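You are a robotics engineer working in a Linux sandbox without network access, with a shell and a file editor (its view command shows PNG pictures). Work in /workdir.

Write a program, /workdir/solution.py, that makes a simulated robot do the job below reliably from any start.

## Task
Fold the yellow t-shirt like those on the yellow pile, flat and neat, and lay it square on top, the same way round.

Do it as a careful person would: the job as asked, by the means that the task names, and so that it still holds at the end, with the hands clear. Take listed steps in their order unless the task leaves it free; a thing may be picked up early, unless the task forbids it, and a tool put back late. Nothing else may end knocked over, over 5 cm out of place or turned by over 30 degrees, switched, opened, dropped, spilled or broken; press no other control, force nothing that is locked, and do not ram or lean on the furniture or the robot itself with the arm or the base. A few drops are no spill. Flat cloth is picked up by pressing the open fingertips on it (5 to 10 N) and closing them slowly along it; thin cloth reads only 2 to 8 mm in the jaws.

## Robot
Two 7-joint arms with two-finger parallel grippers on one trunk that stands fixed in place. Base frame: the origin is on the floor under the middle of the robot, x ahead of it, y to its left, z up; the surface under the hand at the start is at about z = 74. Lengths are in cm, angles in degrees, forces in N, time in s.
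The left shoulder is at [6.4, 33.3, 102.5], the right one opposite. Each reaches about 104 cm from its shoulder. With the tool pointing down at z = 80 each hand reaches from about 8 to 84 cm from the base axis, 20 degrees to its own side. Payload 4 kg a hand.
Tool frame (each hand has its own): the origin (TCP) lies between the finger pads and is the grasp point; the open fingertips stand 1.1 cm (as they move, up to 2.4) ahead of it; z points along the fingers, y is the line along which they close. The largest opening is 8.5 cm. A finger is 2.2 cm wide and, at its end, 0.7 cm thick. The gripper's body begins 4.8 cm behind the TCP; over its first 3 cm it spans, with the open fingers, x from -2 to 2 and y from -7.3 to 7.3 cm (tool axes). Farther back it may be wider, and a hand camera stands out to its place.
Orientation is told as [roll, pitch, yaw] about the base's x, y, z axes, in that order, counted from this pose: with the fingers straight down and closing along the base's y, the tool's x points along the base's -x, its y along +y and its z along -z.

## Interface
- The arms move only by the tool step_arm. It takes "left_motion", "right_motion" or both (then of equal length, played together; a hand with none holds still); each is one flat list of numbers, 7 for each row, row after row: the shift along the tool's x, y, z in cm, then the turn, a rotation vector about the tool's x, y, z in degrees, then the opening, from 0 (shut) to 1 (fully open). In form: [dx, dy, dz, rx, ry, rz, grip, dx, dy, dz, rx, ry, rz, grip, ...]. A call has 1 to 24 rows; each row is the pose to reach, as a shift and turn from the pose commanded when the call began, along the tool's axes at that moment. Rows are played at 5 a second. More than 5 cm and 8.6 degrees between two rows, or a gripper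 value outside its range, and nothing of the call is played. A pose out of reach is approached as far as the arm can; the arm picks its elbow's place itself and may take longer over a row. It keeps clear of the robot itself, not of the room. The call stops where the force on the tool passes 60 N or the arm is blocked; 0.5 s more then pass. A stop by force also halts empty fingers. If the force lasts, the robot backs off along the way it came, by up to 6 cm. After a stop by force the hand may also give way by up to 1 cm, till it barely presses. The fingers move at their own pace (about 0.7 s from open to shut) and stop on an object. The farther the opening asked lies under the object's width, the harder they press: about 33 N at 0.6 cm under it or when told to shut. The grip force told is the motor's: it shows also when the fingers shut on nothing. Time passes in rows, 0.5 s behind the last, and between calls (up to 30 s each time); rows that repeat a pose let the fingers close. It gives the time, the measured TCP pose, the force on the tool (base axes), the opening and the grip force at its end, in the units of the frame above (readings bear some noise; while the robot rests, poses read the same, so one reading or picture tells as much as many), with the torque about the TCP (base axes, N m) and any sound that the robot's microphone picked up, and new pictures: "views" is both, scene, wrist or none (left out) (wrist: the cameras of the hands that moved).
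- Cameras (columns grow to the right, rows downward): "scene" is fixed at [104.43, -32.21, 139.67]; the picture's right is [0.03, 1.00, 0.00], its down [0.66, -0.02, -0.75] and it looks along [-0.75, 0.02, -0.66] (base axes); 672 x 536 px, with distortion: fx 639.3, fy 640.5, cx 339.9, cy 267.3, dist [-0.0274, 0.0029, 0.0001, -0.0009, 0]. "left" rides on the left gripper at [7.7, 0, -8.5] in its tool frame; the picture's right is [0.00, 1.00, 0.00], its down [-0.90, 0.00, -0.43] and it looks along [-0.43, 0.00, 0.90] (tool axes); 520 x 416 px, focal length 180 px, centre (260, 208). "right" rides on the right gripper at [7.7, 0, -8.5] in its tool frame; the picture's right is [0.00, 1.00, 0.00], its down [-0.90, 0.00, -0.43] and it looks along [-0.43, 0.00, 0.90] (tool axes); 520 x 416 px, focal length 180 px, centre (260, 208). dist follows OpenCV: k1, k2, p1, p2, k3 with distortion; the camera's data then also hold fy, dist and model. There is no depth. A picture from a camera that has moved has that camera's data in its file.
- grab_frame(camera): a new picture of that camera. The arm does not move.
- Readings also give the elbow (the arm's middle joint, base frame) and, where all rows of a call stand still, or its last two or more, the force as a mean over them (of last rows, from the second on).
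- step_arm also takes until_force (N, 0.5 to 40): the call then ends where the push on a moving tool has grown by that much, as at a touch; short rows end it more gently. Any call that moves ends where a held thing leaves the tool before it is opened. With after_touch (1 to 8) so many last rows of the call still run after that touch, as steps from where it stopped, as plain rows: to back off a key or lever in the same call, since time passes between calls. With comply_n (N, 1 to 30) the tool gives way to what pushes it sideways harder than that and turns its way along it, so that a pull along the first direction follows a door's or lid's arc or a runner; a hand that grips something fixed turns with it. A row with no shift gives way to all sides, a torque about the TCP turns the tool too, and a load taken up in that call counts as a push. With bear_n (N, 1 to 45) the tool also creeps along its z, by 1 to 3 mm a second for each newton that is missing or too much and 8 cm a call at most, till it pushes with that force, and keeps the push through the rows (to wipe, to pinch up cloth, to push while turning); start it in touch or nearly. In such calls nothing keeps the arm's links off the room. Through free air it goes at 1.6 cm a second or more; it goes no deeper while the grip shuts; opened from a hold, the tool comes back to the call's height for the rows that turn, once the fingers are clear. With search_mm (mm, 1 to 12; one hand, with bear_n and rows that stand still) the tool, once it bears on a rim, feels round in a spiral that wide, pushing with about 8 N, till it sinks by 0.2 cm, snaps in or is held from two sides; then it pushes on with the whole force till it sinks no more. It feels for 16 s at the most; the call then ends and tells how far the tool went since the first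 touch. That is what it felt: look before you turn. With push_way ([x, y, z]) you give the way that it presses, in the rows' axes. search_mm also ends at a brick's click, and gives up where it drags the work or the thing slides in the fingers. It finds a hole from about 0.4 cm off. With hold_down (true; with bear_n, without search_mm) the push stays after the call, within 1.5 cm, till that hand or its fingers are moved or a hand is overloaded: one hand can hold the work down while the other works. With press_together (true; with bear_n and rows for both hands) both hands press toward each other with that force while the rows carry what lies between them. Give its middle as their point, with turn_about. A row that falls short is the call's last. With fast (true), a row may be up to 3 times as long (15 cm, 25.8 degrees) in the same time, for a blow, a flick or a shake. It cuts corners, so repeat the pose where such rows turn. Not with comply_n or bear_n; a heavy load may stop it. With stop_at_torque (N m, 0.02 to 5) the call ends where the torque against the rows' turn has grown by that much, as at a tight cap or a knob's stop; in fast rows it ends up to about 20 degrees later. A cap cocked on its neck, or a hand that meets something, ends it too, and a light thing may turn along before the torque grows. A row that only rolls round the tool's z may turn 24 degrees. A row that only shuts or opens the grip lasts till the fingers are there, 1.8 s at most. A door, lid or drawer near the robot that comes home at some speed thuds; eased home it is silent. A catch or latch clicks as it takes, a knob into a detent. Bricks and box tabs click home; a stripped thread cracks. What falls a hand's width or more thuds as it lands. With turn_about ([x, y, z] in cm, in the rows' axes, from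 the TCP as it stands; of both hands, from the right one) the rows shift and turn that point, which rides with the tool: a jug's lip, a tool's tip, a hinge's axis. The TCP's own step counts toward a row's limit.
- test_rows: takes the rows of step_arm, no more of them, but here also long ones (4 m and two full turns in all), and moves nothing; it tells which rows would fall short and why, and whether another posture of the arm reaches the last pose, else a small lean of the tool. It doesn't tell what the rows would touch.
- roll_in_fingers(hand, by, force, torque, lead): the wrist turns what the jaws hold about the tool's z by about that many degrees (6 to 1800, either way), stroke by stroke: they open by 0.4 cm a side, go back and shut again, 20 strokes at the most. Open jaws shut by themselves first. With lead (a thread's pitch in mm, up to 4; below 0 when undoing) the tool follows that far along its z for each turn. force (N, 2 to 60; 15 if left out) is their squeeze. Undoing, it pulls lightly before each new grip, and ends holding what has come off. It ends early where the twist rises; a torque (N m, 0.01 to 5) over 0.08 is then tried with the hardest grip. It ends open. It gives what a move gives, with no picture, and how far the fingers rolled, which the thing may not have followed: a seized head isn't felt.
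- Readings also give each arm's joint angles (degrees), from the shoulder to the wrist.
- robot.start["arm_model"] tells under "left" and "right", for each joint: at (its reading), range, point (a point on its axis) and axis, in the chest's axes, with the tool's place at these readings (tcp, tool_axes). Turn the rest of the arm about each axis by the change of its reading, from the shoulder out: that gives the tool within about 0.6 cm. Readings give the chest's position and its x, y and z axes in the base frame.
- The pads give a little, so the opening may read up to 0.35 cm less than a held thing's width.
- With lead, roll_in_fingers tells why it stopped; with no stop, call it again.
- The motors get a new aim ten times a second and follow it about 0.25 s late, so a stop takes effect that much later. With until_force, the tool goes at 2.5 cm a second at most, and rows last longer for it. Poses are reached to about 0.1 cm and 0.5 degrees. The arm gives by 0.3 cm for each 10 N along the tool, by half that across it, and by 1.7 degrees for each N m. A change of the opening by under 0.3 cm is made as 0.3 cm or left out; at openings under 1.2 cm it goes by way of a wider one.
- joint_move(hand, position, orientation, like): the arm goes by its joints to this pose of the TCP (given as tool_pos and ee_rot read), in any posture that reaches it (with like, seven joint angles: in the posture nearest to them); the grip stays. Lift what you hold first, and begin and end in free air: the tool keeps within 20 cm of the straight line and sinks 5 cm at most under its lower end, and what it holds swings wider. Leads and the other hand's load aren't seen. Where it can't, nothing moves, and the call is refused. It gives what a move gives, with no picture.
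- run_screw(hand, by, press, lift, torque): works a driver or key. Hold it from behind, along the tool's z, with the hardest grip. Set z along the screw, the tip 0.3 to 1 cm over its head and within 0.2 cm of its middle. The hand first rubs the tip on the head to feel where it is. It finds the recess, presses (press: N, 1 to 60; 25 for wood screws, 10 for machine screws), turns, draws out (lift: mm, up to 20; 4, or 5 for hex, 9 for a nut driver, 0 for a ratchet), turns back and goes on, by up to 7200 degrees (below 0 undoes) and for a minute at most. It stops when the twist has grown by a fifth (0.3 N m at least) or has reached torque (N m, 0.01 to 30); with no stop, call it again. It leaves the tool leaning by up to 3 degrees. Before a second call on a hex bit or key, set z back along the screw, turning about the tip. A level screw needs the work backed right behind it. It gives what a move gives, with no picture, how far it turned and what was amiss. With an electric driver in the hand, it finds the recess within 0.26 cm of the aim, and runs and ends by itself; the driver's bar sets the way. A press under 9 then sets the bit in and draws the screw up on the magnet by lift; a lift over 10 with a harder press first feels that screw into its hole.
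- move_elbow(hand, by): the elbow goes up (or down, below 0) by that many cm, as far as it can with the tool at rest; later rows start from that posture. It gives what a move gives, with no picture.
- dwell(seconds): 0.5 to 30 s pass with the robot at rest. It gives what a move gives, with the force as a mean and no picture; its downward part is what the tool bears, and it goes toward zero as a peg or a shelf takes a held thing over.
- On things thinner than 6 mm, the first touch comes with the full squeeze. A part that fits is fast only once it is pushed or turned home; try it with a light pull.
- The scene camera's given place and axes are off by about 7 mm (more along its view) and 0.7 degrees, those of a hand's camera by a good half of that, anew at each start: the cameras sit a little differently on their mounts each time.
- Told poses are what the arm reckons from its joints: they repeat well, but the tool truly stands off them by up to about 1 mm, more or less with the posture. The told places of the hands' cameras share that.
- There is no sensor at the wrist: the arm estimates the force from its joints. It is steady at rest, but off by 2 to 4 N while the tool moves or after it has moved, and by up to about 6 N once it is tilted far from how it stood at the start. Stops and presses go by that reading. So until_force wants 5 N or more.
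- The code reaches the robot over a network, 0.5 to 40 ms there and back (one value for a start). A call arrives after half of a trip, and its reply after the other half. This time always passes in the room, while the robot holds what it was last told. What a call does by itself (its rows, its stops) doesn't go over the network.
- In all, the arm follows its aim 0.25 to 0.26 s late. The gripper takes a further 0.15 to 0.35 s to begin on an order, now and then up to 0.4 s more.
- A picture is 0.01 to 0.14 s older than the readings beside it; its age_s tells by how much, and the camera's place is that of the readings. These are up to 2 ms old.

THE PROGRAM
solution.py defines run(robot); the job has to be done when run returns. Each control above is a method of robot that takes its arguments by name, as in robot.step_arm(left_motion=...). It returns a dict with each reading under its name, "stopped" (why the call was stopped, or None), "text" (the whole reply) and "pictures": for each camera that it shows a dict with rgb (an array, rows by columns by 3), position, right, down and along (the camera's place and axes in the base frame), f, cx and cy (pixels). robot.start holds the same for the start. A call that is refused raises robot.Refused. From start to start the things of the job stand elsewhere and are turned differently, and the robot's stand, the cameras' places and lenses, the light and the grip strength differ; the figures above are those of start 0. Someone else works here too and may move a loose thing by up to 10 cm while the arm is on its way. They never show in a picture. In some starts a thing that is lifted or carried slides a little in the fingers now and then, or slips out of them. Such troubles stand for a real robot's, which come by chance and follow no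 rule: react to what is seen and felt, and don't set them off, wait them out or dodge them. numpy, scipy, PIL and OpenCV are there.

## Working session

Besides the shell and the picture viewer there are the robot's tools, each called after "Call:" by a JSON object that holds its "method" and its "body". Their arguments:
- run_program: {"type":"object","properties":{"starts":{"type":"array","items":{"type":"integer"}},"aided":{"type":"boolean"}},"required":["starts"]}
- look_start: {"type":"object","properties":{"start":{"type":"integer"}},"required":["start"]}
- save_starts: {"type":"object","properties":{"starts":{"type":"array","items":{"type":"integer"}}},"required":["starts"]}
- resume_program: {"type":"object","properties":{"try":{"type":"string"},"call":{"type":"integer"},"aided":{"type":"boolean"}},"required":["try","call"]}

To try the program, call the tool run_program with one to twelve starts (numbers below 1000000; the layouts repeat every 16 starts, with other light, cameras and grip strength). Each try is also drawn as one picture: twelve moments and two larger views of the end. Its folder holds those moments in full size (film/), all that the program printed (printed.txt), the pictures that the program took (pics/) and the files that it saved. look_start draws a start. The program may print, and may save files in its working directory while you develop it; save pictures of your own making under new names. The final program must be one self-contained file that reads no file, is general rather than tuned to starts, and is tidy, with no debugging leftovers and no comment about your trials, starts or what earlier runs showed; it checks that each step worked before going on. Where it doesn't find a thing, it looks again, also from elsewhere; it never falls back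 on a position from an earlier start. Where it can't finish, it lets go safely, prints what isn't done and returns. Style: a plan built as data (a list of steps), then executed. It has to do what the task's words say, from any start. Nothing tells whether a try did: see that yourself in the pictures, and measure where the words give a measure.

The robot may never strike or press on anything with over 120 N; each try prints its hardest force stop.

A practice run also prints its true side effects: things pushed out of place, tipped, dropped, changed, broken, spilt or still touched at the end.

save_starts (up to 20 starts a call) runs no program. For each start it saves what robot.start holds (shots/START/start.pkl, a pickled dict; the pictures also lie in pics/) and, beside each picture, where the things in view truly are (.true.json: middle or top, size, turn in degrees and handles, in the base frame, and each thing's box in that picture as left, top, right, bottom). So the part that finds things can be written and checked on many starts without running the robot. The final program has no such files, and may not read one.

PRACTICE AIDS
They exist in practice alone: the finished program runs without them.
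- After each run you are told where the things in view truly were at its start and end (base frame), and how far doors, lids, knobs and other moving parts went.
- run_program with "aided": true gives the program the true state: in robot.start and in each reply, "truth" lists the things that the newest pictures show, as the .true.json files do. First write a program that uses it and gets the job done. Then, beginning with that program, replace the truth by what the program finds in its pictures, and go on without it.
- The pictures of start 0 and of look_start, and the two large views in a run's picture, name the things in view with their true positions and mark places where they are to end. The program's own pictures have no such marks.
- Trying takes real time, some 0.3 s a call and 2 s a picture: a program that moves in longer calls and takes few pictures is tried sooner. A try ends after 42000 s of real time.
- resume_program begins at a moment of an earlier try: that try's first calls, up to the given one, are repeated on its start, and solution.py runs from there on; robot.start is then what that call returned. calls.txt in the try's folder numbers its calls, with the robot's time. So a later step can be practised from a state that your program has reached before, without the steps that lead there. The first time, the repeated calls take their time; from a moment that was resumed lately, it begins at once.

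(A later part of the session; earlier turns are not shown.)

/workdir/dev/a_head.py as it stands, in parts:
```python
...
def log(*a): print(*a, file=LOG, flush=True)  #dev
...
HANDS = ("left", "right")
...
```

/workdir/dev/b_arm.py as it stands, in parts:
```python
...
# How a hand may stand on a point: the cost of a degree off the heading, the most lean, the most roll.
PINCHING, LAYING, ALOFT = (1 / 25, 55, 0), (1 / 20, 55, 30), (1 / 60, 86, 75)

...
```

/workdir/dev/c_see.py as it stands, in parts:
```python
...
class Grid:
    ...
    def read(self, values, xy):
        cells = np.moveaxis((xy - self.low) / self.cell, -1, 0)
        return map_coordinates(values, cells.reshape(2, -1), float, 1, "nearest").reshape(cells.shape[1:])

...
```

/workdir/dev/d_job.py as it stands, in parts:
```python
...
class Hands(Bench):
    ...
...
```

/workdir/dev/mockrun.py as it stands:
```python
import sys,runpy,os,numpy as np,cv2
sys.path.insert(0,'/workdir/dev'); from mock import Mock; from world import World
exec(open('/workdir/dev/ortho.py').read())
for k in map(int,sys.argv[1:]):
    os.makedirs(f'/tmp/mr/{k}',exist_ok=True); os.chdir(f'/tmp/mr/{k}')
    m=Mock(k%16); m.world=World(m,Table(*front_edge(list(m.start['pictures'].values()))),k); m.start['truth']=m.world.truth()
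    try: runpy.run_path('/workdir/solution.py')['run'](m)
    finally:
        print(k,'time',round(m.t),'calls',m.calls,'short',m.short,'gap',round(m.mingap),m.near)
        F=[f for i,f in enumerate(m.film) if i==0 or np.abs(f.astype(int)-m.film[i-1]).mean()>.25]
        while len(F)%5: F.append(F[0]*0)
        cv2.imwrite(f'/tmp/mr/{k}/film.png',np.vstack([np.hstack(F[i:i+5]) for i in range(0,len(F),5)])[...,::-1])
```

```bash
    def press_and_shut(self, low, shifts, clear, press):
        self.go({hand: (low[hand] + clear * UP,) for hand in low})
        before = {hand: self.push(hand) for hand in low}
        if V['bear']:  #dev
            self.go({"rows": 2 + int(3 * clear), **{hand: () for hand in low}},  #dev
                    {"rows": 4, **{hand: (self.tip(hand) + shifts[hand], None, 0) for hand in low}}, {"rows": 3}, bear_n=press)  #dev
            for h in low: log(f'   pinch(bear) {h} at {r1(low[h])} dz {self.tip(h)[2] - low[h][2]:.2f} F {before[h]} {self.push(h)} width {self.width(h)} t={self.state["clock"]}')  #dev
            return  #dev
        self.go({"step": 0.5, **{hand: (low[hand] - 0.9 * UP,) for hand in low}}, until_force=6)
        deep = {hand: self.tip(hand) - UP * (np.clip((press - self.push(hand) + before[hand]) / 18, 0.15, 0.5)
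                                             + 0.2 * self.axes(hand)[2, 0]) for hand in low}
        touch = {h: (round(self.tip(h)[2] - low[h][2], 2), self.push(h)) for h in low}  #dev
        self.go({hand: (deep[hand],) for hand in low},
                {"rows": 2, **{hand: (deep[hand] + shifts[hand], None, 1.5) for hand in low}},
                {hand: (None, None, 0) for hand in low})
        for h in low: log(f'   pinch {h} at {r1(low[h])} touch {touch[h]} F {before[h]} {self.push(h)} width {self.width(h)} t={self.state["clock"]}')  #dev

    def pinch(self, grips, across=None, opening=3.5, rest=0.35, least=HELD, clear=1.0):
        """Pinches cloth of thickness `rest`; a grip is a place and the direction from the cloth's edge inward.
        With `across` the jaws close along that direction, and the inner finger stays where it is."""
        headings = {hand: [bearing(hand, place)] if across is None else [angle(across) + 90, angle(across) - 90]
                    for hand, (place, _) in grips.items()}
        axes = self.stances({hand: above(place, rest) for hand, (place, _) in grips.items()}, headings, PINCHING)
        for attempt in range(3):
            low = {hand: above(place + 0.7 * attempt * inward, rest + 1.1 * abs(axes[hand][2, 0]))
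                   for hand, (place, inward) in grips.items()}
            if attempt == 0:
                self.travel({hand: (low[hand] + (clear + 1 + sag(axes[hand])) * UP - 6 * axes[hand][:, 2], axes[hand], opening)
                             for hand in low})
            else:
                self.go({hand: (None, None, opening) for hand in low}, {hand: (self.tip(hand) + 2 * UP,) for hand in low})
            shifts = {hand: axes[hand][:, 1] * (0 if across is None else axes[hand][:2, 1] @ across) * opening / 2 for hand in low}
            self.press_and_shut(low, shifts, clear, 8 + 2 * attempt)
            grips = {hand: grip for hand, grip in grips.items() if self.width(hand) < (least if attempt < 2 else HELD)}
            if not grips:
                return
        raise Setback("the fingers found no hold")

    def tauten(self, most):
        """Draws the right hand away from the left until the cloth between them pulls; gives the span to keep."""
        self.go({hand: (self.tip(hand) + 5 * UP,) for hand in HANDS})
        left, right = (self.tip(hand) for hand in HANDS)
        taut = self.go({"step": 0.5, "right": (left + unit(right - left) * most,)}, until_force=6)
        log(f'   tauten {apart(left, right):.1f} -> {apart(left, self.tip("right")):.1f} taut {taut} F {self.state["left_force"]} {self.state["right_force"]}')  #dev
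        return apart(left, self.tip("right")) - 1.2 * taut

    def lay(self, ends, trail, drop, drag, rest, support=0.0):
        """Lifts what both hands hold clear of the table and lays it down, the hands coming to `ends`;
        the cloth, which hangs down by `drop`, is left trailing in the direction `trail`."""
        left, right = (self.tip(hand) for hand in HANDS)
        line, middle = ends["right"] - ends["left"], (ends["left"] + ends["right"]) / 2
        turn = wrap(angle(line) - angle(right - left))
        low = self.stances({hand: above(ends[hand], support + rest) for hand in HANDS},
                           {hand: [heading_of(self.axes(hand)) + turn] for hand in HANDS}, LAYING)
        start, goal = (left + right) / 2, above(middle + trail * (drop + drag), support + drop + 3)
        high = self.stances({hand: goal + np.r_[ends[hand] - middle, 0] for hand in HANDS},
                            {hand: [heading_of(low[hand])] for hand in HANDS}, ALOFT)
        legs = []
        for rise, share in ((0.45, 0.2), (0.95, 0.55), (1, 1)):
            centre = start + (goal - start) * (share, share, rise)
            span = np.interp(rise, (0, 1), (apart(left[:2], right[:2]), np.linalg.norm(line)))
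            half = np.r_[way(angle(line) - turn * (1 - share)) * span / 2, 0]
            legs.append({hand: (centre + sign * half, between(self.axes(hand), high[hand], share))
                         for hand, sign in zip(HANDS, (-1, 1))})
        legs.append({"rows": 3})
        for back, height, share, step in ((drop - 3, drop - 4, 0.1, 3.5), (3, rest + 1.5, 1, 3.5), (0, rest, 1, 1.8)):
            legs.append({"step": step, **{hand: (above(ends[hand] + trail * back, support + height + share * sag(low[hand])),
                                                 between(high[hand], low[hand], share)) for hand in HANDS}})
        self.go(*legs)
        self.show(f'laid, turn {turn:.0f}')  #dev
        self.check_hold(HANDS)

    def fold_over(self, ends, rest):
        """Carries what the hands hold over the lying cloth to `ends`."""
        starts = {hand: self.tip(hand)[:2] for hand in ends}
        low = self.stances({hand: above(ends[hand], rest) for hand in ends},
                           {hand: [heading_of(self.axes(hand))] for hand in ends}, LAYING)
        length = max(apart(starts[hand], ends[hand]) for hand in ends)
        arc = (0.2, 0.5 + 0.2 * length), (0.5, 1 + 0.36 * length), (0.85, rest + 0.1 * length), (1, rest)
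        self.go(*[{"step": 2.5, **{hand: (above(starts[hand] + share * (ends[hand] - starts[hand]), height + sag(low[hand])),
                                          between(self.axes(hand), low[hand], share)) for hand in ends}}
                  for share, height in arc])
        self.show('folded over')  #dev
        self.check_hold(ends)

    def check_hold(self, hands):
        if any(self.width(hand) < HELD for hand in hands):
            raise Setback("the cloth has slipped from the fingers")

    def let_go(self, hands, out=np.zeros(2), opening=3.0):
        """Opens, strokes the pinched edge flat in the direction `out`, and rises."""
        ends = {hand: self.tip(hand) + np.r_[out * (0.2 + abs(self.axes(hand)[:2, 1] @ unit(out))), 0.2] for hand in hands}
        self.go({hand: (None, None, opening) for hand in hands}, {"rows": 2, **{hand: (ends[hand],) for hand in hands}},
                {hand: (ends[hand] + 4 * UP - 3 * self.axes(hand)[:, 2],) for hand in hands})


# ---------------------------------------------------------------- the job

FOLD = 9.0                                      # the side folds lie this far from the shirt's middle
DIAGONAL, HANG = np.array([-0.94, 0.34]), np.array([-0.5, 0.87])    # in the axes of the working place
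# Where the hands work on the shirt, in its axes: the left hand, the right hand, their height.
STATIONS = [((11, 8), (-12, 48), 0), ((12, 10), (-30, 25), 0), ((24, 42), (-18, 57), 30), ((12, 10), (13, 38), 0),
            ((14, 3), (-14, 3), 0), ((14, 52), (-14, 52), 44), ((11.5, 40), (-11.5, 40), 0), ((11.5, -8), (-11.5, -8), 42),
            ((GRIP, 3), (-GRIP, 3), 0), ((GRIP, 39), (-GRIP, 39), 0)]


class Job(Hands):
    """The steps of the plan."""

    def __init__(self, robot):
        super().__init__(robot)
        self.place = self.spot = self.shirt = self.view = self.package = self.size = None

    def choose_spot(self):
        """Finds where the shirt can lie spread, collar away from the left hand's side, in reach of both hands."""
        origins = ROOM.xy[::4, ::4][(self.inside[::4, ::4] > 2) & (self.room[::4, ::4] > 3)]
        origins = origins[apart(origins, SHOULDER["left"][:2]) < 110]
        ups = way(angle(self.pile.up) + np.arange(-180, -19, 4))
        spots = Frame(np.repeat(origins, len(ups), 0), np.tile(ups, (len(origins), 1)))
        cost = sum(effort(hand, spots.at(*at), height) for *ats, height in STATIONS for hand, at in zip(HANDS, ats)) / 3
        for x, y, spare in ((BODY, 0, 3), (BODY, 15, 3), (22.5, 34, 1.5), (12, LENGTH - 2, 3), (0, LENGTH, 3), (0, 0, 3)):
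            for xy in (spots.at(x, y), spots.at(-x, y)):
                cost += over(3 - self.free(xy)) ** 2 / 4 + over(spare - ROOM.read(self.inside, xy)) ** 2 / 2
        for x, y in ((14, 2), (11.5, 40)):
            cost += sum(over(7.5 - self.free(spots.at(sign * x, y))) ** 2 / 4 for sign in (-1, 1))
        few = np.argsort(cost)[:400]
        spots, cost = Frame(spots.origin[few], spots.up[few]), cost[few]
        cost += sum(crowding(spots.at(*left), spots.at(*right), height) for left, right, height in STATIONS) / 3
        best = np.argmin(cost)
        self.spot = Frame(spots.origin[best], spots.up[best])
        log(f'   spot {r1(self.spot.origin)} u {(self.spot.origin - SHOULDER["left"][:2]) @ -left_of(self.into):.0f} v {self.spot.origin @ self.into - self.edge:.0f} up rel {wrap(angle(self.spot.up) - angle(self.into)):.0f} cost {cost[best]:.1f}')  #dev

    def find_shirt(self):
        for attempt in range(5):
            place = self.place if attempt == 0 else self.spot.at(0, LENGTH / 2) + 20 * (attempt - 1) / 3 * way(120 * attempt)
            with suppress(Setback):
                view = self.shirt_view(self.look(place, 40 if attempt == 0 else 55), place, 60)
                self.place = view.centre
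                if apart(view.centre, place) > 8:
                    view = self.shirt_view(self.look(self.place, 44), self.place)
                return view
        raise Setback("the shirt is not on the table")

    def take_tip(self):
        """The right hand takes the heap's sharpest tip, or the right shoulder of a shirt that lies open."""
        view = self.find_shirt()
        scores = view.sharpness()
        if view.area(view.mask) > 1000:
            fits = [view.fit(flat_shape, Frame(view.centre - up * LENGTH / 2, up)) for up in way(np.arange(0, 360, 45))]
            frame = min(fits, key=lambda fit: np.abs(fit[2]).mean())[0]
            scores = -apart(view.rim, frame.at(9 if view.face_up else -9, LENGTH)) / 20
        point, inward = view.grip(scores - over(effort("right", view.rim) - 2) / 10 - over(5 - self.free(view.rim)) / 30
                                  - over(1.5 - ROOM.read(self.inside, view.rim)))
        view.draw(f'v{self.calls:03d}_tip', self.spot, marks=[point]); self.tell(self.spot)  #dev
        self.pinch({"right": (point + 1.8 * inward, inward)}, clear=2.5)

    def draw_out(self):
        """Hangs the shirt from the right hand and draws it out on the table; the left hand takes its far end."""
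        tail, along = self.spot.at(11, 8), self.spot.at(*HANG) - self.spot.origin
        top, end = above(tail - 12 * along, 52), above(tail + 46 * along, 10)
        self.place = self.spot.at(0, LENGTH / 2)
        self.go({"right": (self.tip("right") + 14 * UP,)}, {"right": (top, tool(bearing("right", top)))}, {"rows": 2},
                {"right": (end, tool(bearing("right", end)))})
        self.check_hold(["right"])
        self.travel({"left": view_pose("left", tail, 30)})
        view = self.shirt_view(self.picture("left"), tail, 24)
        point, inward = view.grip(apart(view.rim, end[:2]))
        view.draw(f'v{self.calls:03d}_tail', self.spot, marks=[point]); self.tell(self.spot)  #dev
        if effort("left", point) > 50 or ROOM.read(self.inside, point) < 0:
            raise Setback("the shirt's far end is out of reach")
        self.pinch({"left": (point + 1.8 * inward, inward)})

    def open_out(self):
        """Lays the shirt by its diagonal, which bares the other corner of the hem; the right hand takes that."""
        held, along = self.spot.at(12, 10), self.spot.at(*DIAGONAL) - self.spot.origin
        trail = -left_of(along)
        self.lay({"left": held, "right": held + along * (apart(self.tip("left"), self.tip("right")) + 0.5)}, trail, 27, 7, 1.3)
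        self.let_go(["right"], -2 * trail)
        place = held + 17 * along + 17 * trail
        view = self.shirt_view(self.look(place, 44), place)
        point, inward = view.grip(view.rim @ (0.94 * trail - 0.34 * along) - 9 * over(apart(view.rim, held) - 34))
        view.draw(f'v{self.calls:03d}_corner', self.spot, marks=[point]); self.tell(self.spot); log('   corner', r1(self.spot.own(point)), round(apart(point, held), 1))  #dev
        if apart(point, held) < 16 or ROOM.read(self.inside, point) < 0:
            raise Setback("the hem's other corner does not show")
        self.pinch({"right": (point + 2 * inward, inward)})

    def lay_flat(self, by_hem, span):
        if V['taut']:  #dev
            span = self.tauten(span + 4)  #dev
        y, trail = (3.5, self.spot.up) if by_hem else (LENGTH - 5, -self.spot.up)
        self.lay({"left": self.spot.at(span / 2, y), "right": self.spot.at(-span / 2, y)}, trail, LENGTH - 3.5, 8, 0.9)
        self.let_go(HANDS, -2.5 * trail)

    def look_at_shirt(self, height=52):
        self.view = self.shirt_view(self.look(self.place, height), self.place)

    def spread(self):
        """Lays the shirt face down, by hem and shoulders in turn, until it lies smooth."""
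        span = 28
        for count in range(V['lays']):
            by_hem = count % 2 == 0
            self.lay_flat(by_hem, span)
            self.look_at_shirt()
            view = self.view
            self.shirt, _, misfit = view.fit(flat_shape, self.spot)
            x, y = self.shirt.own(view.rim)
            flaw, wrinkles = np.abs(misfit).mean(), view.wrinkles(self.shirt, 2 * BODY, 3, LENGTH - 6)
            sleeves = min(x.max(), -x.min())
            log(f'[{self.calls}] t={self.state["clock"]} FLAT {count} flaw {flaw:.2f} max {np.abs(misfit).max():.1f} wrinkles {wrinkles:.2f} sleeves {x.min():.1f} {x.max():.1f} area {view.area(view.mask):.0f} face up {view.face_up} at {r1(self.spot.own(self.shirt.origin))}'); view.draw(f'v{self.calls:03d}_flat', self.shirt, flat_shape()); self.tell(self.shirt)  #dev
            if view.face_up or flaw > 3.2 - 0.5 * count:
                raise Setback("the shirt lies face up" if view.face_up else "the shirt lies tangled")
            if flaw < 0.7 and wrinkles < 0.08 and sleeves > 20 and count >= V['least']:
                return
            if count == V['lays'] - 1: return  #dev
            grips = {}
            for hand, sign in zip(HANDS, (1, -1)):
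                corner = self.shirt.at(sign * 11.5, LENGTH + 1) if by_hem else self.shirt.at(sign * (BODY + 6), -6)
                point, inward = view.grip(-apart(view.rim, corner))
                grips[hand] = point + 2.3 * inward, inward
            span = apart(grips["left"][0], grips["right"][0])
            self.pinch(grips, -self.shirt.up if by_hem else self.shirt.up, 3.0)
        raise Setback("the shirt does not lie smooth")

    def fold_in(self, outward, y, opening, rest, shift=0.0):
        """Pinches the side of the shirt at the height y and turns it over the fold's line."""
        middle = self.shirt.at(0, y)
        edge = min(self.view.extent(middle + self.shirt.up * d, outward) for d in (-0.6, 0.6))
        while ROOM.read(self.inside, middle + edge * outward) < 0:
            edge -= 0.5
        self.pinch({"right": (middle + outward * (edge - 0.5 - opening / 2), -outward)}, -outward, opening)
        held = (self.tip("right")[:2] - middle) @ outward
        end = self.shirt.at(0, min(y, 35) + shift) + outward * min(2 * FOLD - held, held - 3)
        log(f'   fold in: y {y:.1f} edge {edge:.1f} held {held:.1f} to {r1(self.shirt.own(end))}')  #dev
        self.fold_over({"right": end}, rest)

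    def fold_side(self, sign):
        outward = sign * self.shirt.right
        x, y = self.shirt.own(self.view.rim)
        point, inward = self.view.grip(sign * x - 0.4 * np.abs(y - 33))
        self.fold_in(outward, self.shirt.own(point + 2 * inward)[1], 3.5, 1.6, V['shift'])
        with suppress(Setback):
            tip_y = self.shirt.own(self.tip("right")[:2])[1]
            ys = tip_y + np.sign(self.axes("right")[:2, 0] @ self.shirt.up) * np.array([2, 4, 6])
            close = self.shirt_view(self.picture("right"), self.shirt.at(0, tip_y), 18, 1.0)
            excess = np.median([close.extent(self.shirt.at(0, at), outward) for at in ys]) - FOLD
            close.draw(f'v{self.calls:03d}_crease', self.shirt); log(f'   crease excess {excess:.1f}')  #dev
            if 0.7 < excess < 4:
                self.go({"step": 1.5, "right": (self.tip("right") - np.r_[outward * 2 * (excess - 0.2), 0],)})
        self.let_go(["right"], -0.5 * outward)
        for attempt in range(3):
            self.look_at_shirt(48)
            x, y = self.shirt.own(self.view.rim)
            log(f'[{self.calls}] t={self.state["clock"]} SIDE {sign} {attempt}', r1([self.view.extent(self.shirt.at(0, at), outward) for at in range(2, 43, 4)]), 'other', r1([self.view.extent(self.shirt.at(0, at), -outward) for at in range(2, 43, 8)])); self.view.draw(f'v{self.calls:03d}_side', self.shirt, folded_shape(2 * FOLD, LENGTH)); self.tell(self.shirt)  #dev
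            if (sign * x).max() < FOLD + 2:
                return
            if attempt == 2: return  #dev
            point, inward = self.view.grip(np.where(sign * x > FOLD + 2, sign * x - 0.25 * y, -99))
            self.fold_in(outward, self.shirt.own(point + 2.2 * inward)[1], V['small'], 1.1)
            self.let_go(["right"], -V['sweep'] * outward, 2.5)
        raise Setback("a side does not stay folded")

    def end_grips(self, frame, width, y, out, opening):
        """Grips for both hands at one end of the folded shirt, the end that lies in the direction `out` from y."""
        grips = {}
        for hand, sign in zip(HANDS, (1, -1)):
            inner = frame.at(0, y) + sign * np.sign(frame.right @ self.spot.right) * frame.right * min(width / 2 - 2.2, GRIP + 1)
            edge = min(self.view.extent(inner + frame.right * d, out) for d in (-0.6, 0.6))
            grips[hand] = inner + out * (edge - V['margin'] - opening / 2), -out
        return grips

    def fold_half(self):
        strip, (width, length), misfit = self.view.fit(folded_shape, self.shirt, (2 * FOLD, LENGTH))
        log(f'   strip {width:.1f} x {length:.1f} misfit {np.abs(misfit).mean():.2f} max {misfit.max():.1f} at {r1(self.shirt.own(strip.origin))}')  #dev
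        crease, out = (length - 1) / 2, strip.up * V['half']
        self.pinch(self.end_grips(strip, width, crease, out, 3.5), -out, 3.5, 0.6, 0.28)
        self.fold_over({hand: self.tip(hand)[:2] - 2 * (strip.own(self.tip(hand)[:2])[1] - crease) * strip.up for hand in HANDS}, 2.2)
        self.let_go(HANDS, -2.5 * out)
        expected = Frame(strip.at(0, crease) + 0.6 * out, -out)
        place = expected.at(0, length / 4)
        self.view = self.shirt_view(self.look(place, 36), place, 30, 0.9)
        self.package, self.size, misfit = self.view.fit(folded_shape, expected, (width, length / 2))
        log(f'[{self.calls}] t={self.state["clock"]} PACKAGE {r1(self.size)} misfit {np.abs(misfit).mean():.2f} max {misfit.max():.1f} min {misfit.min():.1f}'); self.view.draw(f'v{self.calls:03d}_package', self.package, folded_shape(*self.size)); self.tell(self.package)  #dev

    def stack(self):
        """Takes the folded shirt by the corners of its fold and lays it on the pile."""
        width, length = self.size
        self.pinch(self.end_grips(self.package, width, 6, -self.package.up, V['wide']), self.package.up, V['wide'], 1.0, 0.4, 1.5)
        held = {hand: self.package.own(self.tip(hand)[:2]) for hand in HANDS}
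        log('   held at', r1(list(held.values())))  #dev
        ends = {hand: self.pile.at(sign * abs(held[hand][0]), held[hand][1] - length / 2) for hand, sign in zip(HANDS, (-1, 1))}
        self.lay(ends, self.pile.up, length - np.mean([y for _, y in held.values()]), 2, 1.6, self.top)
        self.picture('scene')  #dev
        self.let_go(HANDS, -V['final'] * self.pile.up, 3.5)
        view = self.pile_view(self.look(self.pile.origin, self.top + 34), self.pile.origin, self.top + 0.5)
        x, y = self.pile.own(view.rim)
        log(f'[{self.calls}] t={self.state["clock"]} ON PILE x {r1([x.min(), x.max()])} y {r1([y.min(), y.max()])} half {r1(self.half)} print', r1(self.pile.own(view.grid.xy[view.print].mean(0))) if view.face_up else None); view.draw(f'v{self.calls:03d}_stacked', Frame(self.pile.at(0, -20), self.pile.up), (CORNERS * self.half + (0, 20)).T); self.tell(self.pile); self.picture('left')  #dev

    def put_down(self):
        """After a setback: lays what is still held on the working place, and opens the hands."""
        holding = [hand for hand in HANDS if self.opening[hand] == 0 and self.width(hand) >= HELD]
        carrier = next((hand for hand in holding[::-1] if self.tip(hand)[2] > TABLE_Z + 12), None)
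        others = [hand for hand in HANDS if hand != carrier]
        self.let_go(others)
        if self.into is None:
            return
        self.withdraw({hand: self.rest_pose(hand) for hand in others})
        if carrier:
            top, end = above(self.spot.at(4, 2), 50), above(self.spot.at(8, 32), 6)
            self.go({carrier: (above(self.tip(carrier)[:2], 45),)}, {carrier: (top, tool(bearing(carrier, top)))},
                    {carrier: (end, tool(bearing(carrier, end)))})
            self.let_go([carrier])


# Each step: what it achieves, how, and the step to go back to when it does not work out.
PLAN = [
    ("map the table", Job.survey, "map the table"),
    ("find the pile", Job.find_pile, "map the table"),
    ("bring the pile in reach of both hands", Job.fetch_pile, "bring the pile in reach of both hands"),
    ("choose the working place", Job.choose_spot, "map the table"),
    ("pick up the shirt", Job.take_tip, "pick up the shirt"),
    ("draw the shirt out", Job.draw_out, "pick up the shirt"),
    ("open the shirt out", Job.open_out, "pick up the shirt"),
    ("spread the shirt face down", Job.spread, "pick up the shirt"),
    ("fold in one side", lambda job: job.fold_side(V['first']), "pick up the shirt"),
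    ("fold in the other side", lambda job: job.fold_side(-V['first']), "pick up the shirt"),
    ("fold the shirt in half", Job.fold_half, "pick up the shirt"),
    ("lay the shirt on the pile", Job.stack, "pick up the shirt"),
    ("put the pile back", Job.return_pile, "put the pile back"),
]
MOST_SETBACKS, MOST_SECONDS = 4, 170


def run(robot):
    variants(robot)  #dev
    job, names = Job(robot), [name for name, _, _ in PLAN]
    step = setbacks = 0
    while step < len(PLAN):
        name, action, fallback = PLAN[step]
        log(f'== {name} t={job.state["clock"]} call {job.calls}')  #dev
        try:
            action(job)
            step += 1
        except Setback as trouble:
            print(f"Could not {name}: {trouble}.")
            log('   SETBACK', trouble); job.show('setback')  #dev
            for _ in range(3):
                with suppress(Setback):
                    job.put_down()
                    break
            step, setbacks = names.index(fallback), setbacks + 1
            if setbacks > MOST_SETBACKS or job.state["clock"] > MOST_SECONDS:
                break
    undone = names[step:]
    if undone and job.home is not None:
        with suppress(Setback):
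            job.return_pile()
            undone.pop()
    print("Not done: " + "; ".join(undone) + "." if undone else "The shirt lies folded on the pile.")
    log('END', job.state['clock'], undone)  #dev
E
cat > dev/key.py <<'E'
KEY={(49.0, -57.0): 0, (44.0, -53.0): 1, (42.0, -56.0): 2, (43.0, -57.0): 3, (49.0, -59.0): 4, (32.0, -48.0): 5, (42.0, -46.0): 6, (44.0, -62.0): 7, (45.0, -11.0): 8, (38.0, -57.0): 9, (48.0, -25.0): 10, (48.0, -58.0): 11, (40.0, -52.0): 12, (39.0, -49.0): 13, (44.0, -50.0): 14, (46.0, -43.0): 15}  #dev
V = {}  #dev
def variants(robot):  #dev
    p = np.array(robot.start['right_tool_pos'][:2]); k = KEY[min(KEY, key=lambda q: np.linalg.norm(p - q))]  #dev
    i = [1, 2, 3, 4, 5, 7, 8, 10, 11, 12, 13, 14, 0, 6, 9, 15].index(k)  #dev
    V.update(bear=i % 2, taut=i // 2 % 2, lays=3, least=0, shift=[0, 1.2, 0.5][i % 3], small=[2.5, 3.0][i // 3 % 2], sweep=[2.0, 0.8][i // 6 % 2],  #dev
             half=[-1, -1, 1][(i // 2) % 3], margin=0.5, wide=[4.5, 3.5][(i + i // 4) % 2], final=[2.5, 1.0][i // 3 % 2], first=[1, -1][i // 4 % 2])  #dev
    log('start', k, V)  #dev
E
python3 - <<'E'
p='/workdir/dev/a_head.py'; s=open(p).read()
s=s.replace("import cv2\n","from contextlib import suppress\n\nimport cv2\n",1); open(p,'w').write(s)
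p='/workdir/dev/b_arm.py'; s=open(p).read()
s=s.replace('''    def right_wrists(self):
        """Turns back a wrist that has flipped over; the hands must be in free air."""
        for hand in HANDS:''','''    def right_wrists(self, hands):
        """Turns back a wrist that has flipped over; the hands must be in free air."""
        for hand in hands:''')
open(p,'w').write(s)
p='/workdir/dev/mock.py'; s=open(p).read()
s=s.replace("def step_arm(s,left_motion=None,right_motion=None,fast=False,until_force=None,views=None,**kw):","def step_arm(s,left_motion=None,right_motion=None,fast=False,until_force=None,views=None,bear_n=None,**kw):")
s=s.replace("        stopped=None\n","        stopped=None; creep={h:0 for h in M}\n")
s=s.replace("p=P0[h][0]+P0[h][1]@m[i,:3]; R=","creep[h]+=.4*(bool(bear_n) and s.push(h)<3); p=P0[h][0]+P0[h][1]@(m[i,:3]+[0,0,creep[h]]); R=")
s=s.replace("            s.t+=max(0.2,","            if until_force and s.world and len(s.world.held)==2 and s.world.taut(s): stopped='taut'\n            s.t+=max(0.2,")
s=s.replace("    def dwell(","""    def joint_move(s,hand,position,orientation,like):
        print('  MOCK: joint_move',hand); s.q[hand]=s.K[hand].ik(np.radians(like),np.array(position),Rot.from_euler('xyz',orientation,degrees=True).as_matrix()@R0,200)[0]; s.t+=4; return s.reply()
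    def dwell(""")
open(p,'w').write(s)
p='/workdir/dev/world.py'; s=open(p).read()
s=s.replace("<10.5)&","<9.6)&").replace("<12.5)&","<11.6)&")
s=s.replace("        if s.frozen or (not s.held","""        c=np.array(s.pile['centre']); a=np.radians(s.pile['yaw']); ex=np.array([np.cos(a),np.sin(a)]); ey=np.array([-ex[1],ex[0]]); t=tips['right']; d=t[:2]-c[:2]
        if t[2]<77 and abs(d@ex)<10.55 and abs(d@ey)<12.55 and 'right' in s.last:
            mv=np.r_[(t-s.last['right'])[:2],0]; s.P[s.P[:,2]>80]+=mv
            for q in s.piles: q['centre']=(np.array(q['centre'])+mv).round(2).tolist()
        if s.frozen or (not s.held""")
s=s.replace("    def truth(s):","""    def taut(s,m):
        i,j=(s.held[h][0] for h in('left','right'))
        return len(i)*len(j)>0 and np.linalg.norm(s.last['left']-s.last['right'])>np.linalg.norm(s.X[i].mean(0)-s.X[j].mean(0))+.5
    def truth(s):""")
s=s.replace("'top_z':","'corners':K[:4],'top_z':").replace("return 0.36 if","return 0.46 if")
open(p,'w').write(s)
E
cat > dev/build.sh <<'E'
cd /workdir && cat dev/a_head.py dev/b_arm.py dev/c_see.py dev/key.py dev/d_job.py > solution.py
E
bash dev/build.sh; time python3 dev/mockrun.py 5; cut -c1-250 /tmp/mr/5/log.txt | grep -v truth\ own
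```

```text
The shirt lies folded on the pile.
5 time 212 calls 143 short 0 gap 15 {}
start 5 {'bear': 0, 'taut': 0, 'lays': 3, 'least': 0, 'shift': 1.2, 'small': 3.0, 'sweep': 2.0, 'half': 1, 'margin': 0.5, 'wide': 3.5, 'final': 1.0, 'first': -1}
== map the table t=0.0 call 0
== find the pile t=3.5 call 3
   pile candidates [([29.7, -64.8], [20.4, 24.1], np.float64(0.45))]
[9] t=10.3 pile [41.8, -68.6] -18.1 expected [41.2, -68.4] size [19.8, 23.7] misfit 0.47 top 6.24 truth [([41.3, -68.4, 79.2], -18.0), ([41.8, -69.2, 77.1], -17.0), ([41.4, -68.5, 75.0], -19.0)]
== bring the pile in reach of both hands t=10.3 call 9
   parking [30.0, -63.0] own [-1.6, -12.9] cost 5.5 leftmost 35 v 11.6 reach 102.3
   push [-1.6, -12.9] from [56.8, -73.5] backward True
[14] pushed, blocked False t=23.3 
    l: [47.7, 13.3, 106.0] head -26 lean 12 roll -0 F[0, 0, 0] w8.5 q[41, 11, 20, 89, -5, 68, 5] 
    r: [42.9, -67.2, 75.3] head -18 lean 0 roll 0 F[0, 0, 0] w4.5 q[-45, 45, -3, 94, 3, 41, 23]
[17] t=26.2 pile [31.0, -63.8] -17.9 expected [30.0, -63.0] size [19.7, 23.8] misfit 0.5 top 6.24 truth [([30.51, -63.59, 79.2], -18.0), ([31.01, -64.39, 77.1], -17.0), ([30.61, -63.69, 75.0], -19.0)]
== choose the working place t=26.2 call 17
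   spot [86.0, -24.0] u -17 v 23 up rel -88 cost 3.6
== pick up the shirt t=26.2 call 17
   pinch right at [71.3, -47.1, 74.4] touch (np.float64(-0.42), np.float64(9.2)) F 0 13.9 width 0.46 t=32.7
== draw the shirt out t=32.7 call 23
   pinch left at [69.6, -22.2, 74.8] touch (np.float64(-0.42), np.float64(9.3)) F 0 15.4 width 0.46 t=46.2
== open the shirt out t=46.2 call 31
[33] laid, turn 37 t=53.2 
    l: [70.4, -22.9, 75.9] head -4 lean 34 roll 0 F[0, 0, 0] w0.46 q[54, 77, 19, 30, 8, 51, -53] 
    r: [91.2, -65.1, 76.0] head -1 lean 40 roll -0 F[0, 0, 0] w0.46 q[-29, 80, -14, 28, -9, 38, 36]
   corner [9.6, 40.6] 30.7
   pinch right at [52.9, -46.3, 74.4] touch (np.float64(-0.43), np.float64(9.4)) F 0 14.1 width 0.46 t=60.9
== spread the shirt face down t=60.9 call 40
[42] laid, turn 83 t=69.7 
    l: [73.5, -16.8, 75.8] head 83 lean -21 roll 15 F[0, 0, 0] w0.46 q[31, 75, 2, 29, -20, 54, -103] 
    r: [93.7, -36.2, 76.0] head 67 lean 3 roll 30 F[0, 0, 0] w0.46 q[1, 77, 0, 27, 10, 48, 62]
[45] t=74.0 FLAT 0 flaw 0.56 max 2.1 wrinkles 0.00 sleeves -20.4 16.2 area 1339 face up False at [-0.7, 3.6]
   pinch left at [48.4, -47.0, 75.0] touch (np.float64(-0.43), np.float64(10.1)) F 0 16.2 width 0.46 t=79.3
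   pinch right at [60.9, -61.6, 74.4] touch (np.float64(-0.43), np.float64(10.4)) F 0 14.1 width 0.46 t=79.3
[51] laid, turn 6 t=88.7 
    l: [51.9, -45.6, 75.6] head -41 lean 40 roll 0 F[0, 0, 0] w0.46 q[70, 79, 20, 30, 0, 36, -31] 
    r: [65.7, -58.9, 75.1] head -41 lean 10 roll -0 F[0, 0, 0] w0.46 q[-21, 55, 2, 72, 2, 44, -20]
[54] t=92.4 FLAT 1 flaw 1.53 max 3.7 wrinkles 0.00 sleeves -13.5 14.2 area 1038 face up False at [0.3, -2.3]
   pinch left at [75.6, -17.0, 74.9] touch (np.float64(-0.42), np.float64(10.1)) F 0 15.7 width 0.46 t=97.5
   pinch right at [94.4, -31.1, 74.9] touch (np.float64(-0.42), np.float64(10.2)) F 0 15.9 width 0.46 t=97.5
[60] laid, turn -8 t=106.7 
    l: [75.1, -18.4, 75.4] head -52 lean 30 roll 0 F[0, 0, 0] w0.46 q[31, 74, -8, 34, -3, 43, 23] 
    r: [92.0, -34.7, 75.4] head -7 lean 28 roll 0 F[0, 0, 0] w0.46 q[1, 74, 4, 33, 0, 45, -8]
[63] t=110.2 FLAT 2 flaw 1.31 max 3.0 wrinkles 0.00 sleeves -19.8 13.7 area 1150 face up False at [0.4, 3.0]
== fold in one side t=110.2 call 63
   pinch right at [68.4, -60.3, 74.4] touch (np.float64(-0.42), np.float64(9.3)) F 0 14.0 width 0.46 t=115.2
   fold in: y 33.3 edge 19.7 held 15.7 to [-2.3, 34.5]
[68] folded over t=117.3 
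    l: [47.7, 13.3, 106.0] head -26 lean 12 roll -0 F[0, 0, 0] w8.5 q[26, 11, 1, 88, 0, 68, 1] 
    r: [58.0, -49.2, 75.6] head 38 lean 0 roll 0 F[0, 0, 0] w0.46 q[-20, 49, -5, 84, 5, 47, 52]
   crease excess -0.1
[72] t=120.5 SIDE -1 0 [13.5, 13.6, 13.4, 13.1, 13.2, 12.7, 11.0, 8.3, 9.3, 8.6, 8.9] other [13.8, 13.4, 12.8, 12.1, 11.6, 9.2]
   pinch right at [87.9, -37.4, 74.9] touch (np.float64(-0.43), np.float64(10.2)) F 0 15.7 width 0.46 t=125.5
   fold in: y 3.8 edge 13.7 held 10.2 to [-7.2, 3.8]
[77] folded over t=126.8 
    l: [47.7, 13.3, 106.0] head -26 lean 12 roll -0 F[0, 0, 0] w8.5 q[26, 11, 1, 88, 0, 68, 1] 
    r: [85.1, -33.9, 75.5] head 38 lean 20 roll -0 F[0, 0, 0] w0.46 q[-9, 74, -10, 31, -5, 61, 48]
[80] t=129.9 SIDE -1 1 [9.6, 11.4, 12.6, 13.3, 13.0, 12.3, 10.7, 8.4, 8.5, 8.8, 8.9] other [13.8, 13.4, 12.8, 12.1, 11.6, 9.2]
   pinch right at [82.7, -40.2, 74.7] touch (np.float64(-0.42), np.float64(10.3)) F 0 15.1 width 0.46 t=134.8
   fold in: y 9.6 edge 12.7 held 9.2 to [-6.2, 9.6]
[85] folded over t=136.1 
    l: [47.7, 13.3, 106.0] head -26 lean 12 roll -0 F[0, 0, 0] w8.5 q[26, 11, 1, 88, 0, 68, 1] 
    r: [79.9, -36.7, 75.3] head 38 lean 8 roll 0 F[0, 0, 0] w0.46 q[-7, 72, -5, 31, 0, 71, 44]
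[88] t=139.2 SIDE -1 2 [6.2, 10.2, 10.1, 10.3, 11.6, 11.5, 10.4, 8.3, 8.5, 8.8, 8.9] other [13.8, 13.4, 12.8, 12.1, 11.6, 9.2]
== fold in the other side t=139.2 call 88
   pinch right at [52.3, -38.8, 74.4] touch (np.float64(-0.42), np.float64(9.3)) F 0 14.0 width 0.46 t=143.8
   fold in: y 32.5 edge 11.7 held 7.7 to [4.7, 33.7]
[93] folded over t=145.1 
    l: [47.7, 13.3, 106.0] head -26 lean 12 roll -0 F[0, 0, 0] w8.5 q[26, 11, 1, 88, 0, 68, 1] 
    r: [54.3, -43.2, 75.6] head 38 lean 0 roll 0 F[0, 0, 0] w0.46 q[-16, 44, -6, 96, 6, 40, 46]
   crease excess 1.1
[98] t=149.2 SIDE 1 0 [13.4, 13.1, 12.7, 12.6, 12.1, 11.7, 10.7, 9.3, 8.6, 9.5, 9.2] other [6.2, 10.1, 11.6, 10.4, 8.5, 8.9]
   pinch right at [73.5, -19.5, 74.4] touch (np.float64(-0.42), np.float64(10.2)) F 0 14.0 width 0.46 t=153.8
   fold in: y 3.9 edge 13.3 held 9.8 to [6.8, 3.9]
[103] folded over t=155.1 
    l: [47.7, 13.3, 106.0] head -26 lean 12 roll -0 F[0, 0, 0] w8.5 q[26, 11, 1, 88, 0, 68, 1] 
    r: [76.3, -23.0, 75.1] head 38 lean 0 roll 0 F[0, 0, 0] w0.46 q[7, 73, -3, 29, 3, 78, 30]
[106] t=158.2 SIDE 1 1 [10.1, 11.5, 12.1, 12.4, 12.1, 11.9, 11.1, 9.9, 9.6, 10.0, 9.2] other [6.2, 10.1, 11.6, 10.4, 8.5, 8.9]
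   pinch right at [71.8, -22.8, 74.4] touch (np.float64(-0.43), np.float64(10.3)) F 0 14.1 width 0.46 t=162.7
   fold in: y 7.3 edge 11.8 held 8.3 to [5.3, 7.3]
[111] folded over t=164.0 
    l: [47.7, 13.3, 106.0] head -26 lean 12 roll -0 F[0, 0, 0] w8.5 q[26, 11, 1, 88, 0, 68, 1] 
    r: [74.6, -26.3, 75.1] head 38 lean 0 roll 0 F[0, 0, 0] w0.46 q[5, 68, -3, 40, 3, 72, 32]
[114] t=167.0 SIDE 1 2 [7.3, 9.4, 10.5, 11.5, 11.8, 11.5, 10.9, 9.9, 9.6, 10.2, 9.2] other [6.2, 10.1, 11.6, 10.4, 8.5, 8.5]
== fold the shirt in half t=167.0 call 114
   strip 19.9 x 41.9 misfit 0.57 max 2.0 at [-0.5, 1.6]
   pinch left at [46.6, -44.5, 75.2] touch (np.float64(-0.42), np.float64(4.3)) F 0 11.9 width 0.46 t=172.2
   pinch right at [56.4, -56.2, 74.8] touch (np.float64(-0.43), np.float64(4.5)) F 0 9.2 width 0.46 t=172.2
[119] folded over t=176.5 
    l: [75.3, -23.2, 76.9] head -54 lean 40 roll 0 F[0, 0, 0] w0.46 q[30, 73, -14, 42, -2, 28, 26] 
    r: [83.6, -35.9, 76.7] head -53 lean 2 roll -15 F[0, 0, 0] w0.46 q[-6, 71, 0, 32, -9, 64, -45]
[122] t=179.9 PACKAGE [21.7, 20.9] misfit 0.43 max 1.4 min -1.5
== lay the shirt on the pile t=179.9 call 122
   pinch left at [63.2, -32.0, 75.6] touch (np.float64(-0.9), np.float64(5.9)) F 0 12.3 width 0.46 t=185.3
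   pinch right at [73.2, -43.5, 75.0] touch (np.float64(-0.9), np.float64(5.8)) F 0 10.3 width 0.46 t=185.3
   held at [[-7.6, 4.0], [7.6, 4.3]]
[128] laid, turn -58 t=191.8 
    l: [27.2, -54.6, 82.5] head -96 lean 40 roll -0 F[0, 0, 0] w0.46 q[66, 73, -16, 32, -5, 40, 33] 
    r: [22.8, -69.1, 81.9] head -108 lean -2 roll 0 F[0, 0, 0] w0.46 q[-61, 29, 7, 111, -7, 42, -35]
[132] t=195.4 ON PILE x [-11.1, 10.6] y [-12.1, 11.9] half [10.3, 12.5] print [-0.1, -5.7]
== put the pile back t=195.4 call 133
[135] t=196.1 pile [31.7, -63.8] -17.1 expected [31.0, -63.8] size [20.5, 25.2] misfit 0.59 top 6.24 truth [([30.51, -63.59, 79.2], -18.0), ([31.01, -64.39, 77.1], -17.0), ([30.61, -63.69, 75.0], -19.0)]
   push [1.6, 11.1] from [16.6, -59.1] backward False
[140] pushed, blocked False t=208.6 
    l: [47.7, 13.3, 106.0] head -26 lean 12 roll -0 F[0, 0, 0] w8.5 q[36, 11, 13, 89, -3, 68, 3] 
    r: [28.8, -64.6, 75.3] head -17 lean 10 roll 0 F[0, 0, 0] w4.5 q[-69, 35, -12, 125, 1, 13, 41]
[143] t=211.6 pile [42.2, -68.4] -17.2 expected [41.8, -68.6] size [20.4, 25.5] misfit 0.6 top 6.24 truth [([40.86, -68.19, 79.2], -18.0), ([41.36, -68.99, 77.1], -17.0), ([40.96, -68.29, 75.0], -19.0)]
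END 211.6 []
real	0m24.598s
user	0m24.410s
sys	0m0.379s
```

```bash
cd /workdir && python3 - <<'E'
p='/workdir/dev/b_arm.py'; s=open(p).read()
s=s.replace("PINCHING, LAYING, ALOFT = (1 / 25, 55, 0), (1 / 20, 55, 30), (1 / 60, 86, 75)","PINCHING, LAYING, LOOSE, ALOFT = (1 / 25, 55, 0), (1 / 20, 55, 30), (1 / 90, 55, 0), (1 / 60, 86, 75)")
open(p,'w').write(s)
p='/workdir/dev/d_job.py'; s=open(p).read()
s=s.replace("def lay(self, ends, trail, drop, drag, rest, support=0.0):","def lay(self, ends, trail, drop, drag, rest, manner, support=0.0):")
s=s.replace("+ turn] for hand in HANDS}, LAYING)","+ turn] for hand in HANDS}, manner)")
s=s.replace("trail, 27, 7, 1.3)","trail, 27, 7, 1.3, LOOSE)").replace("LENGTH - 3.5, 8, 0.9)","LENGTH - 3.5, 8, 0.9, LOOSE)").replace("2, 1.6, self.top)","2, 1.6, LAYING, self.top)")
open(p,'w').write(s)
E
cat > dev/mall.sh <<'E'
cd /workdir
(OMP_NUM_THREADS=1 python3 dev/mockrun.py 0 1 2 3 4 5 6 7 > /tmp/o1 2>&1 & OMP_NUM_THREADS=1 python3 dev/mockrun.py 8 9 10 11 12 13 14 15 > /tmp/o2 2>&1; wait); cat /tmp/o1 /tmp/o2 | uniq -w 22 | cut -c1-170
for k in $(seq 0 15); do echo $k $(grep -ho "own.*reach.*\|u .* v .* up rel.*" /tmp/mr/$k/log.txt) pushes $(grep -c "   push " /tmp/mr/$k/log.txt) $(grep "TIGHT\|FLIP" /tmp/mr/$k/log.txt | sed 's/TIGHT /T/'); done
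E
bash dev/build.sh; time bash dev/mall.sh
```

```text
The shirt lies folded on the pile.
0 time 212 calls 143 short 0 gap 19 {}
The shirt lies folded on the pile.
1 time 255 calls 159 short 0 gap 16 {}
The shirt lies folded on the pile.
2 time 226 calls 129 short 0 gap 17 {}
Could not bring the pile in reach of both hands: the pile does not go where it is pushed.
The shirt lies folded on the pile.
3 time 323 calls 211 short 0 gap 18 {}
Could not put the pile back: the pile is not where it was expected.
The shirt lies folded on the pile.
4 time 289 calls 169 short 0 gap 15 {}
Could not put the pile back: the pile is not where it was expected.
Not done: put the pile back.
5 time 203 calls 148 short 0 gap 17 {}
Could not bring the pile in reach of both hands: the pile does not go where it is pushed.
Not done: bring the pile in reach of both hands; choose the working place; pick up the shirt; draw the shirt out; open the shirt out; spread the shirt face down; fold in 
6 time 229 calls 152 short 0 gap 38 {}
Could not spread the shirt face down: the shirt lies tangled.
Not done: pick up the shirt; draw the shirt out; open the shirt out; spread the shirt face down; fold in one side; fold in the other side; fold the shirt in half; lay the
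7 time 221 calls 113 short 0 gap 18 {}
Could not spread the shirt face down: the shirt lies tangled.
Could not draw the shirt out: no cloth is in view.
Not done: pick up the shirt; draw the shirt out; open the shirt out; spread the shirt face down; fold in one side; fold in the other side; fold the shirt in half; lay the
8 time 145 calls 99 short 0 gap 21 {}
The shirt lies folded on the pile.
9 time 295 calls 182 short 0 gap 17 {}
Could not spread the shirt face down: the shirt lies tangled.
Not done: pick up the shirt; draw the shirt out; open the shirt out; spread the shirt face down; fold in one side; fold in the other side; fold the shirt in half; lay the
10 time 200 calls 114 short 0 gap 22 {}
The shirt lies folded on the pile.
11 time 220 calls 144 short 0 gap 17 {}
Could not bring the pile in reach of both hands: the pile does not go where it is pushed.
The shirt lies folded on the pile.
12 time 323 calls 191 short 0 gap 17 {}
Could not bring the pile in reach of both hands: the pile does not go where it is pushed.
Could not put the pile back: the pile is not where it was expected.
Not done: put the pile back.
13 time 311 calls 208 short 0 gap 17 {}
The shirt lies folded on the pile.
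14 time 232 calls 136 short 0 gap 16 {}
Could not bring the pile in reach of both hands: the pile does not go where it is pushed.
The shirt lies folded on the pile.
15 time 416 calls 250 short 0 gap 17 {}
0 own [-1.1, -9.8] cost 14.9 leftmost 19 v 11.0 reach 101.2 u -26 v 26 up rel -94 cost 3.7 pushes 2
1 own [-13.8, -21.5] cost 14.9 leftmost 20 v 11.9 reach 101.1 u -27 v 22 up rel -87 cost 4.0 pushes 4
2 own [-1.9, -21.2] cost 24.2 leftmost 19 v 10.2 reach 103.4 u -24 v 26 up rel -93 cost 4.3 pushes 2
3 own [-7.3, -22.7] cost 17.2 leftmost 22 v 13.3 reach 102.2 own [-5.7, -2.3] cost 13.8 leftmost 20 v 12.6 reach 101.0 u -22 v 29 up rel -94 cost 11.4 pushes 10
4 own [-20.6, -20.4] cost 21.6 leftmost 22 v 11.7 reach 102.5 u -25 v 23 up rel -89 cost 5.1 pushes 5
5 own [-1.6, -12.9] cost 5.5 leftmost 35 v 11.6 reach 102.3 u -17 v 23 up rel -88 cost 3.6 pushes 1
6 own [-3.5, -12.4] cost 14.2 leftmost 22 v 16.2 reach 101.9 own [-1.6, -1.1] cost 13.8 leftmost 22 v 16.2 reach 101.9 own [-1.6, -1.1] cost 13.8 leftmost 22 v 16.2 reach 101.9 pushes 19
7 own [-12.9, -18.1] cost 34.8 leftmost 18 v 10.3 reach 105.2 u -24 v 25 up rel -94 cost 10.6 pushes 4
8 own [0.2, 0.0] cost 0.0 leftmost 45 v 19.7 reach 93.2 u 42 v 41 up rel -137 cost 10.0 pushes 0
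9 own [-26.0, -22.9] cost 19.4 leftmost 21 v 10.8 reach 102.4 u -24 v 21 up rel -87 cost 9.0 pushes 6
10 own [-18.5, -3.0] cost 0.8 leftmost 49 v 19.7 reach 99.9 u 48 v 42 up rel -143 cost 8.5 pushes 1
11 own [-1.1, -21.3] cost 17.0 leftmost 20 v 10.7 reach 102.3 u -25 v 25 up rel -89 cost 3.4 pushes 2
12 own [-8.4, -20.9] cost 20.1 leftmost 22 v 10.5 reach 103.5 own [-7.6, -1.5] cost 19.1 leftmost 19 v 10.6 reach 102.8 u -24 v 23 up rel -89 cost 11.2 pushes 10
13 own [-13.3, -17.1] cost 16.8 leftmost 22 v 16.0 reach 101.9 own [-12.7, -1.7] cost 14.0 leftmost 20 v 15.3 reach 100.7 u -27 v 22 up rel -88 cost 3.9 pushes 9
14 own [-17.7, -3.0] cost 7.2 leftmost 31 v 11.7 reach 102.2 u -17 v 23 up rel -88 cost 4.8 pushes 2
15 own [25.9, -12.1] cost 18.8 leftmost 20 v 10.5 reach 102.4 own [24.1, -1.3] cost 17.6 leftmost 20 v 10.5 reach 102.4 own [24.1, -1.3] cost 17.6 leftmost 20 v 10.5 reach 102.4 u -24 v 28 up rel -96 cost 3.5 pushes 17
real	3m28.866s
user	6m35.775s
sys	0m2.081s
```

```bash
cd /workdir && for k in 6 15; do grep "   push \|pile \[\|pushed" /tmp/mr/$k/log.txt | cut -c1-130 | head -14; done
```

```text
[9] t=10.4 pile [52.3, -60.8] -34.0 expected [51.8, -60.7] size [19.6, 23.7] misfit 0.48 top 6.24 truth [([51.9, -60.5, 79.2], -34
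   push [-2.5, -12.4] from [65.4, -69.6] backward True
[14] pushed, blocked False t=23.4 
[17] t=26.4 pile [44.1, -53.0] -33.9 expected [43.5, -51.8] size [19.7, 23.7] misfit 0.46 top 6.24 truth [([43.62, -52.68, 79.2], 
   push [-0.2, -1.2] from [57.2, -61.8] backward True
[21] pushed, blocked False t=34.1 
[24] t=37.1 pile [44.1, -53.0] -33.9 expected [43.2, -52.2] size [19.6, 23.7] misfit 0.48 top 6.24 truth [([43.62, -52.68, 79.2], 
   push [-0.2, -1.1] from [57.2, -61.7] backward True
[28] pushed, blocked False t=44.7 
[31] t=47.7 pile [44.1, -53.0] -33.8 expected [43.2, -52.1] size [19.6, 23.7] misfit 0.49 top 6.24 truth [([43.62, -52.68, 79.2], 
   push [-0.2, -1.1] from [57.2, -61.7] backward True
[35] pushed, blocked False t=55.3 
[38] t=58.3 pile [44.1, -53.0] -33.9 expected [43.2, -52.1] size [19.7, 23.7] misfit 0.49 top 6.24 truth [([43.62, -52.68, 79.2], 
   push [-0.2, -1.1] from [57.1, -61.8] backward True
[9] t=10.5 pile [66.1, -53.5] -76.0 expected [66.0, -53.1] size [19.7, 23.7] misfit 0.48 top 6.24 truth [([65.9, -53.1, 79.2], -76
   push [2.4, -12.1] from [69.9, -68.8] backward True
[14] pushed, blocked False t=23.3 
[17] t=26.4 pile [61.7, -43.4] -76.0 expected [60.8, -42.3] size [19.7, 23.8] misfit 0.5 top 6.24 truth [([61.54, -42.97, 79.2], -
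   push [0.3, -1.3] from [65.6, -58.7] backward True
[21] pushed, blocked False t=34.1 
[24] t=37.1 pile [61.7, -43.4] -75.9 expected [61.2, -42.2] size [19.7, 23.8] misfit 0.49 top 6.24 truth [([61.54, -42.97, 79.2], 
   push [0.3, -1.3] from [65.5, -58.7] backward True
[28] pushed, blocked False t=45.0 
[31] t=48.0 pile [61.7, -43.4] -75.9 expected [61.1, -42.2] size [19.7, 23.8] misfit 0.48 top 6.24 truth [([61.54, -42.97, 79.2], 
   push [0.3, -1.3] from [65.6, -58.7] backward True
[35] pushed, blocked False t=55.9 
[38] t=59.0 pile [61.7, -43.4] -76.1 expected [61.2, -42.2] size [19.7, 23.8] misfit 0.5 top 6.24 truth [([61.54, -42.97, 79.2], -
   push [0.3, -1.3] from [65.5, -58.7] backward True
```

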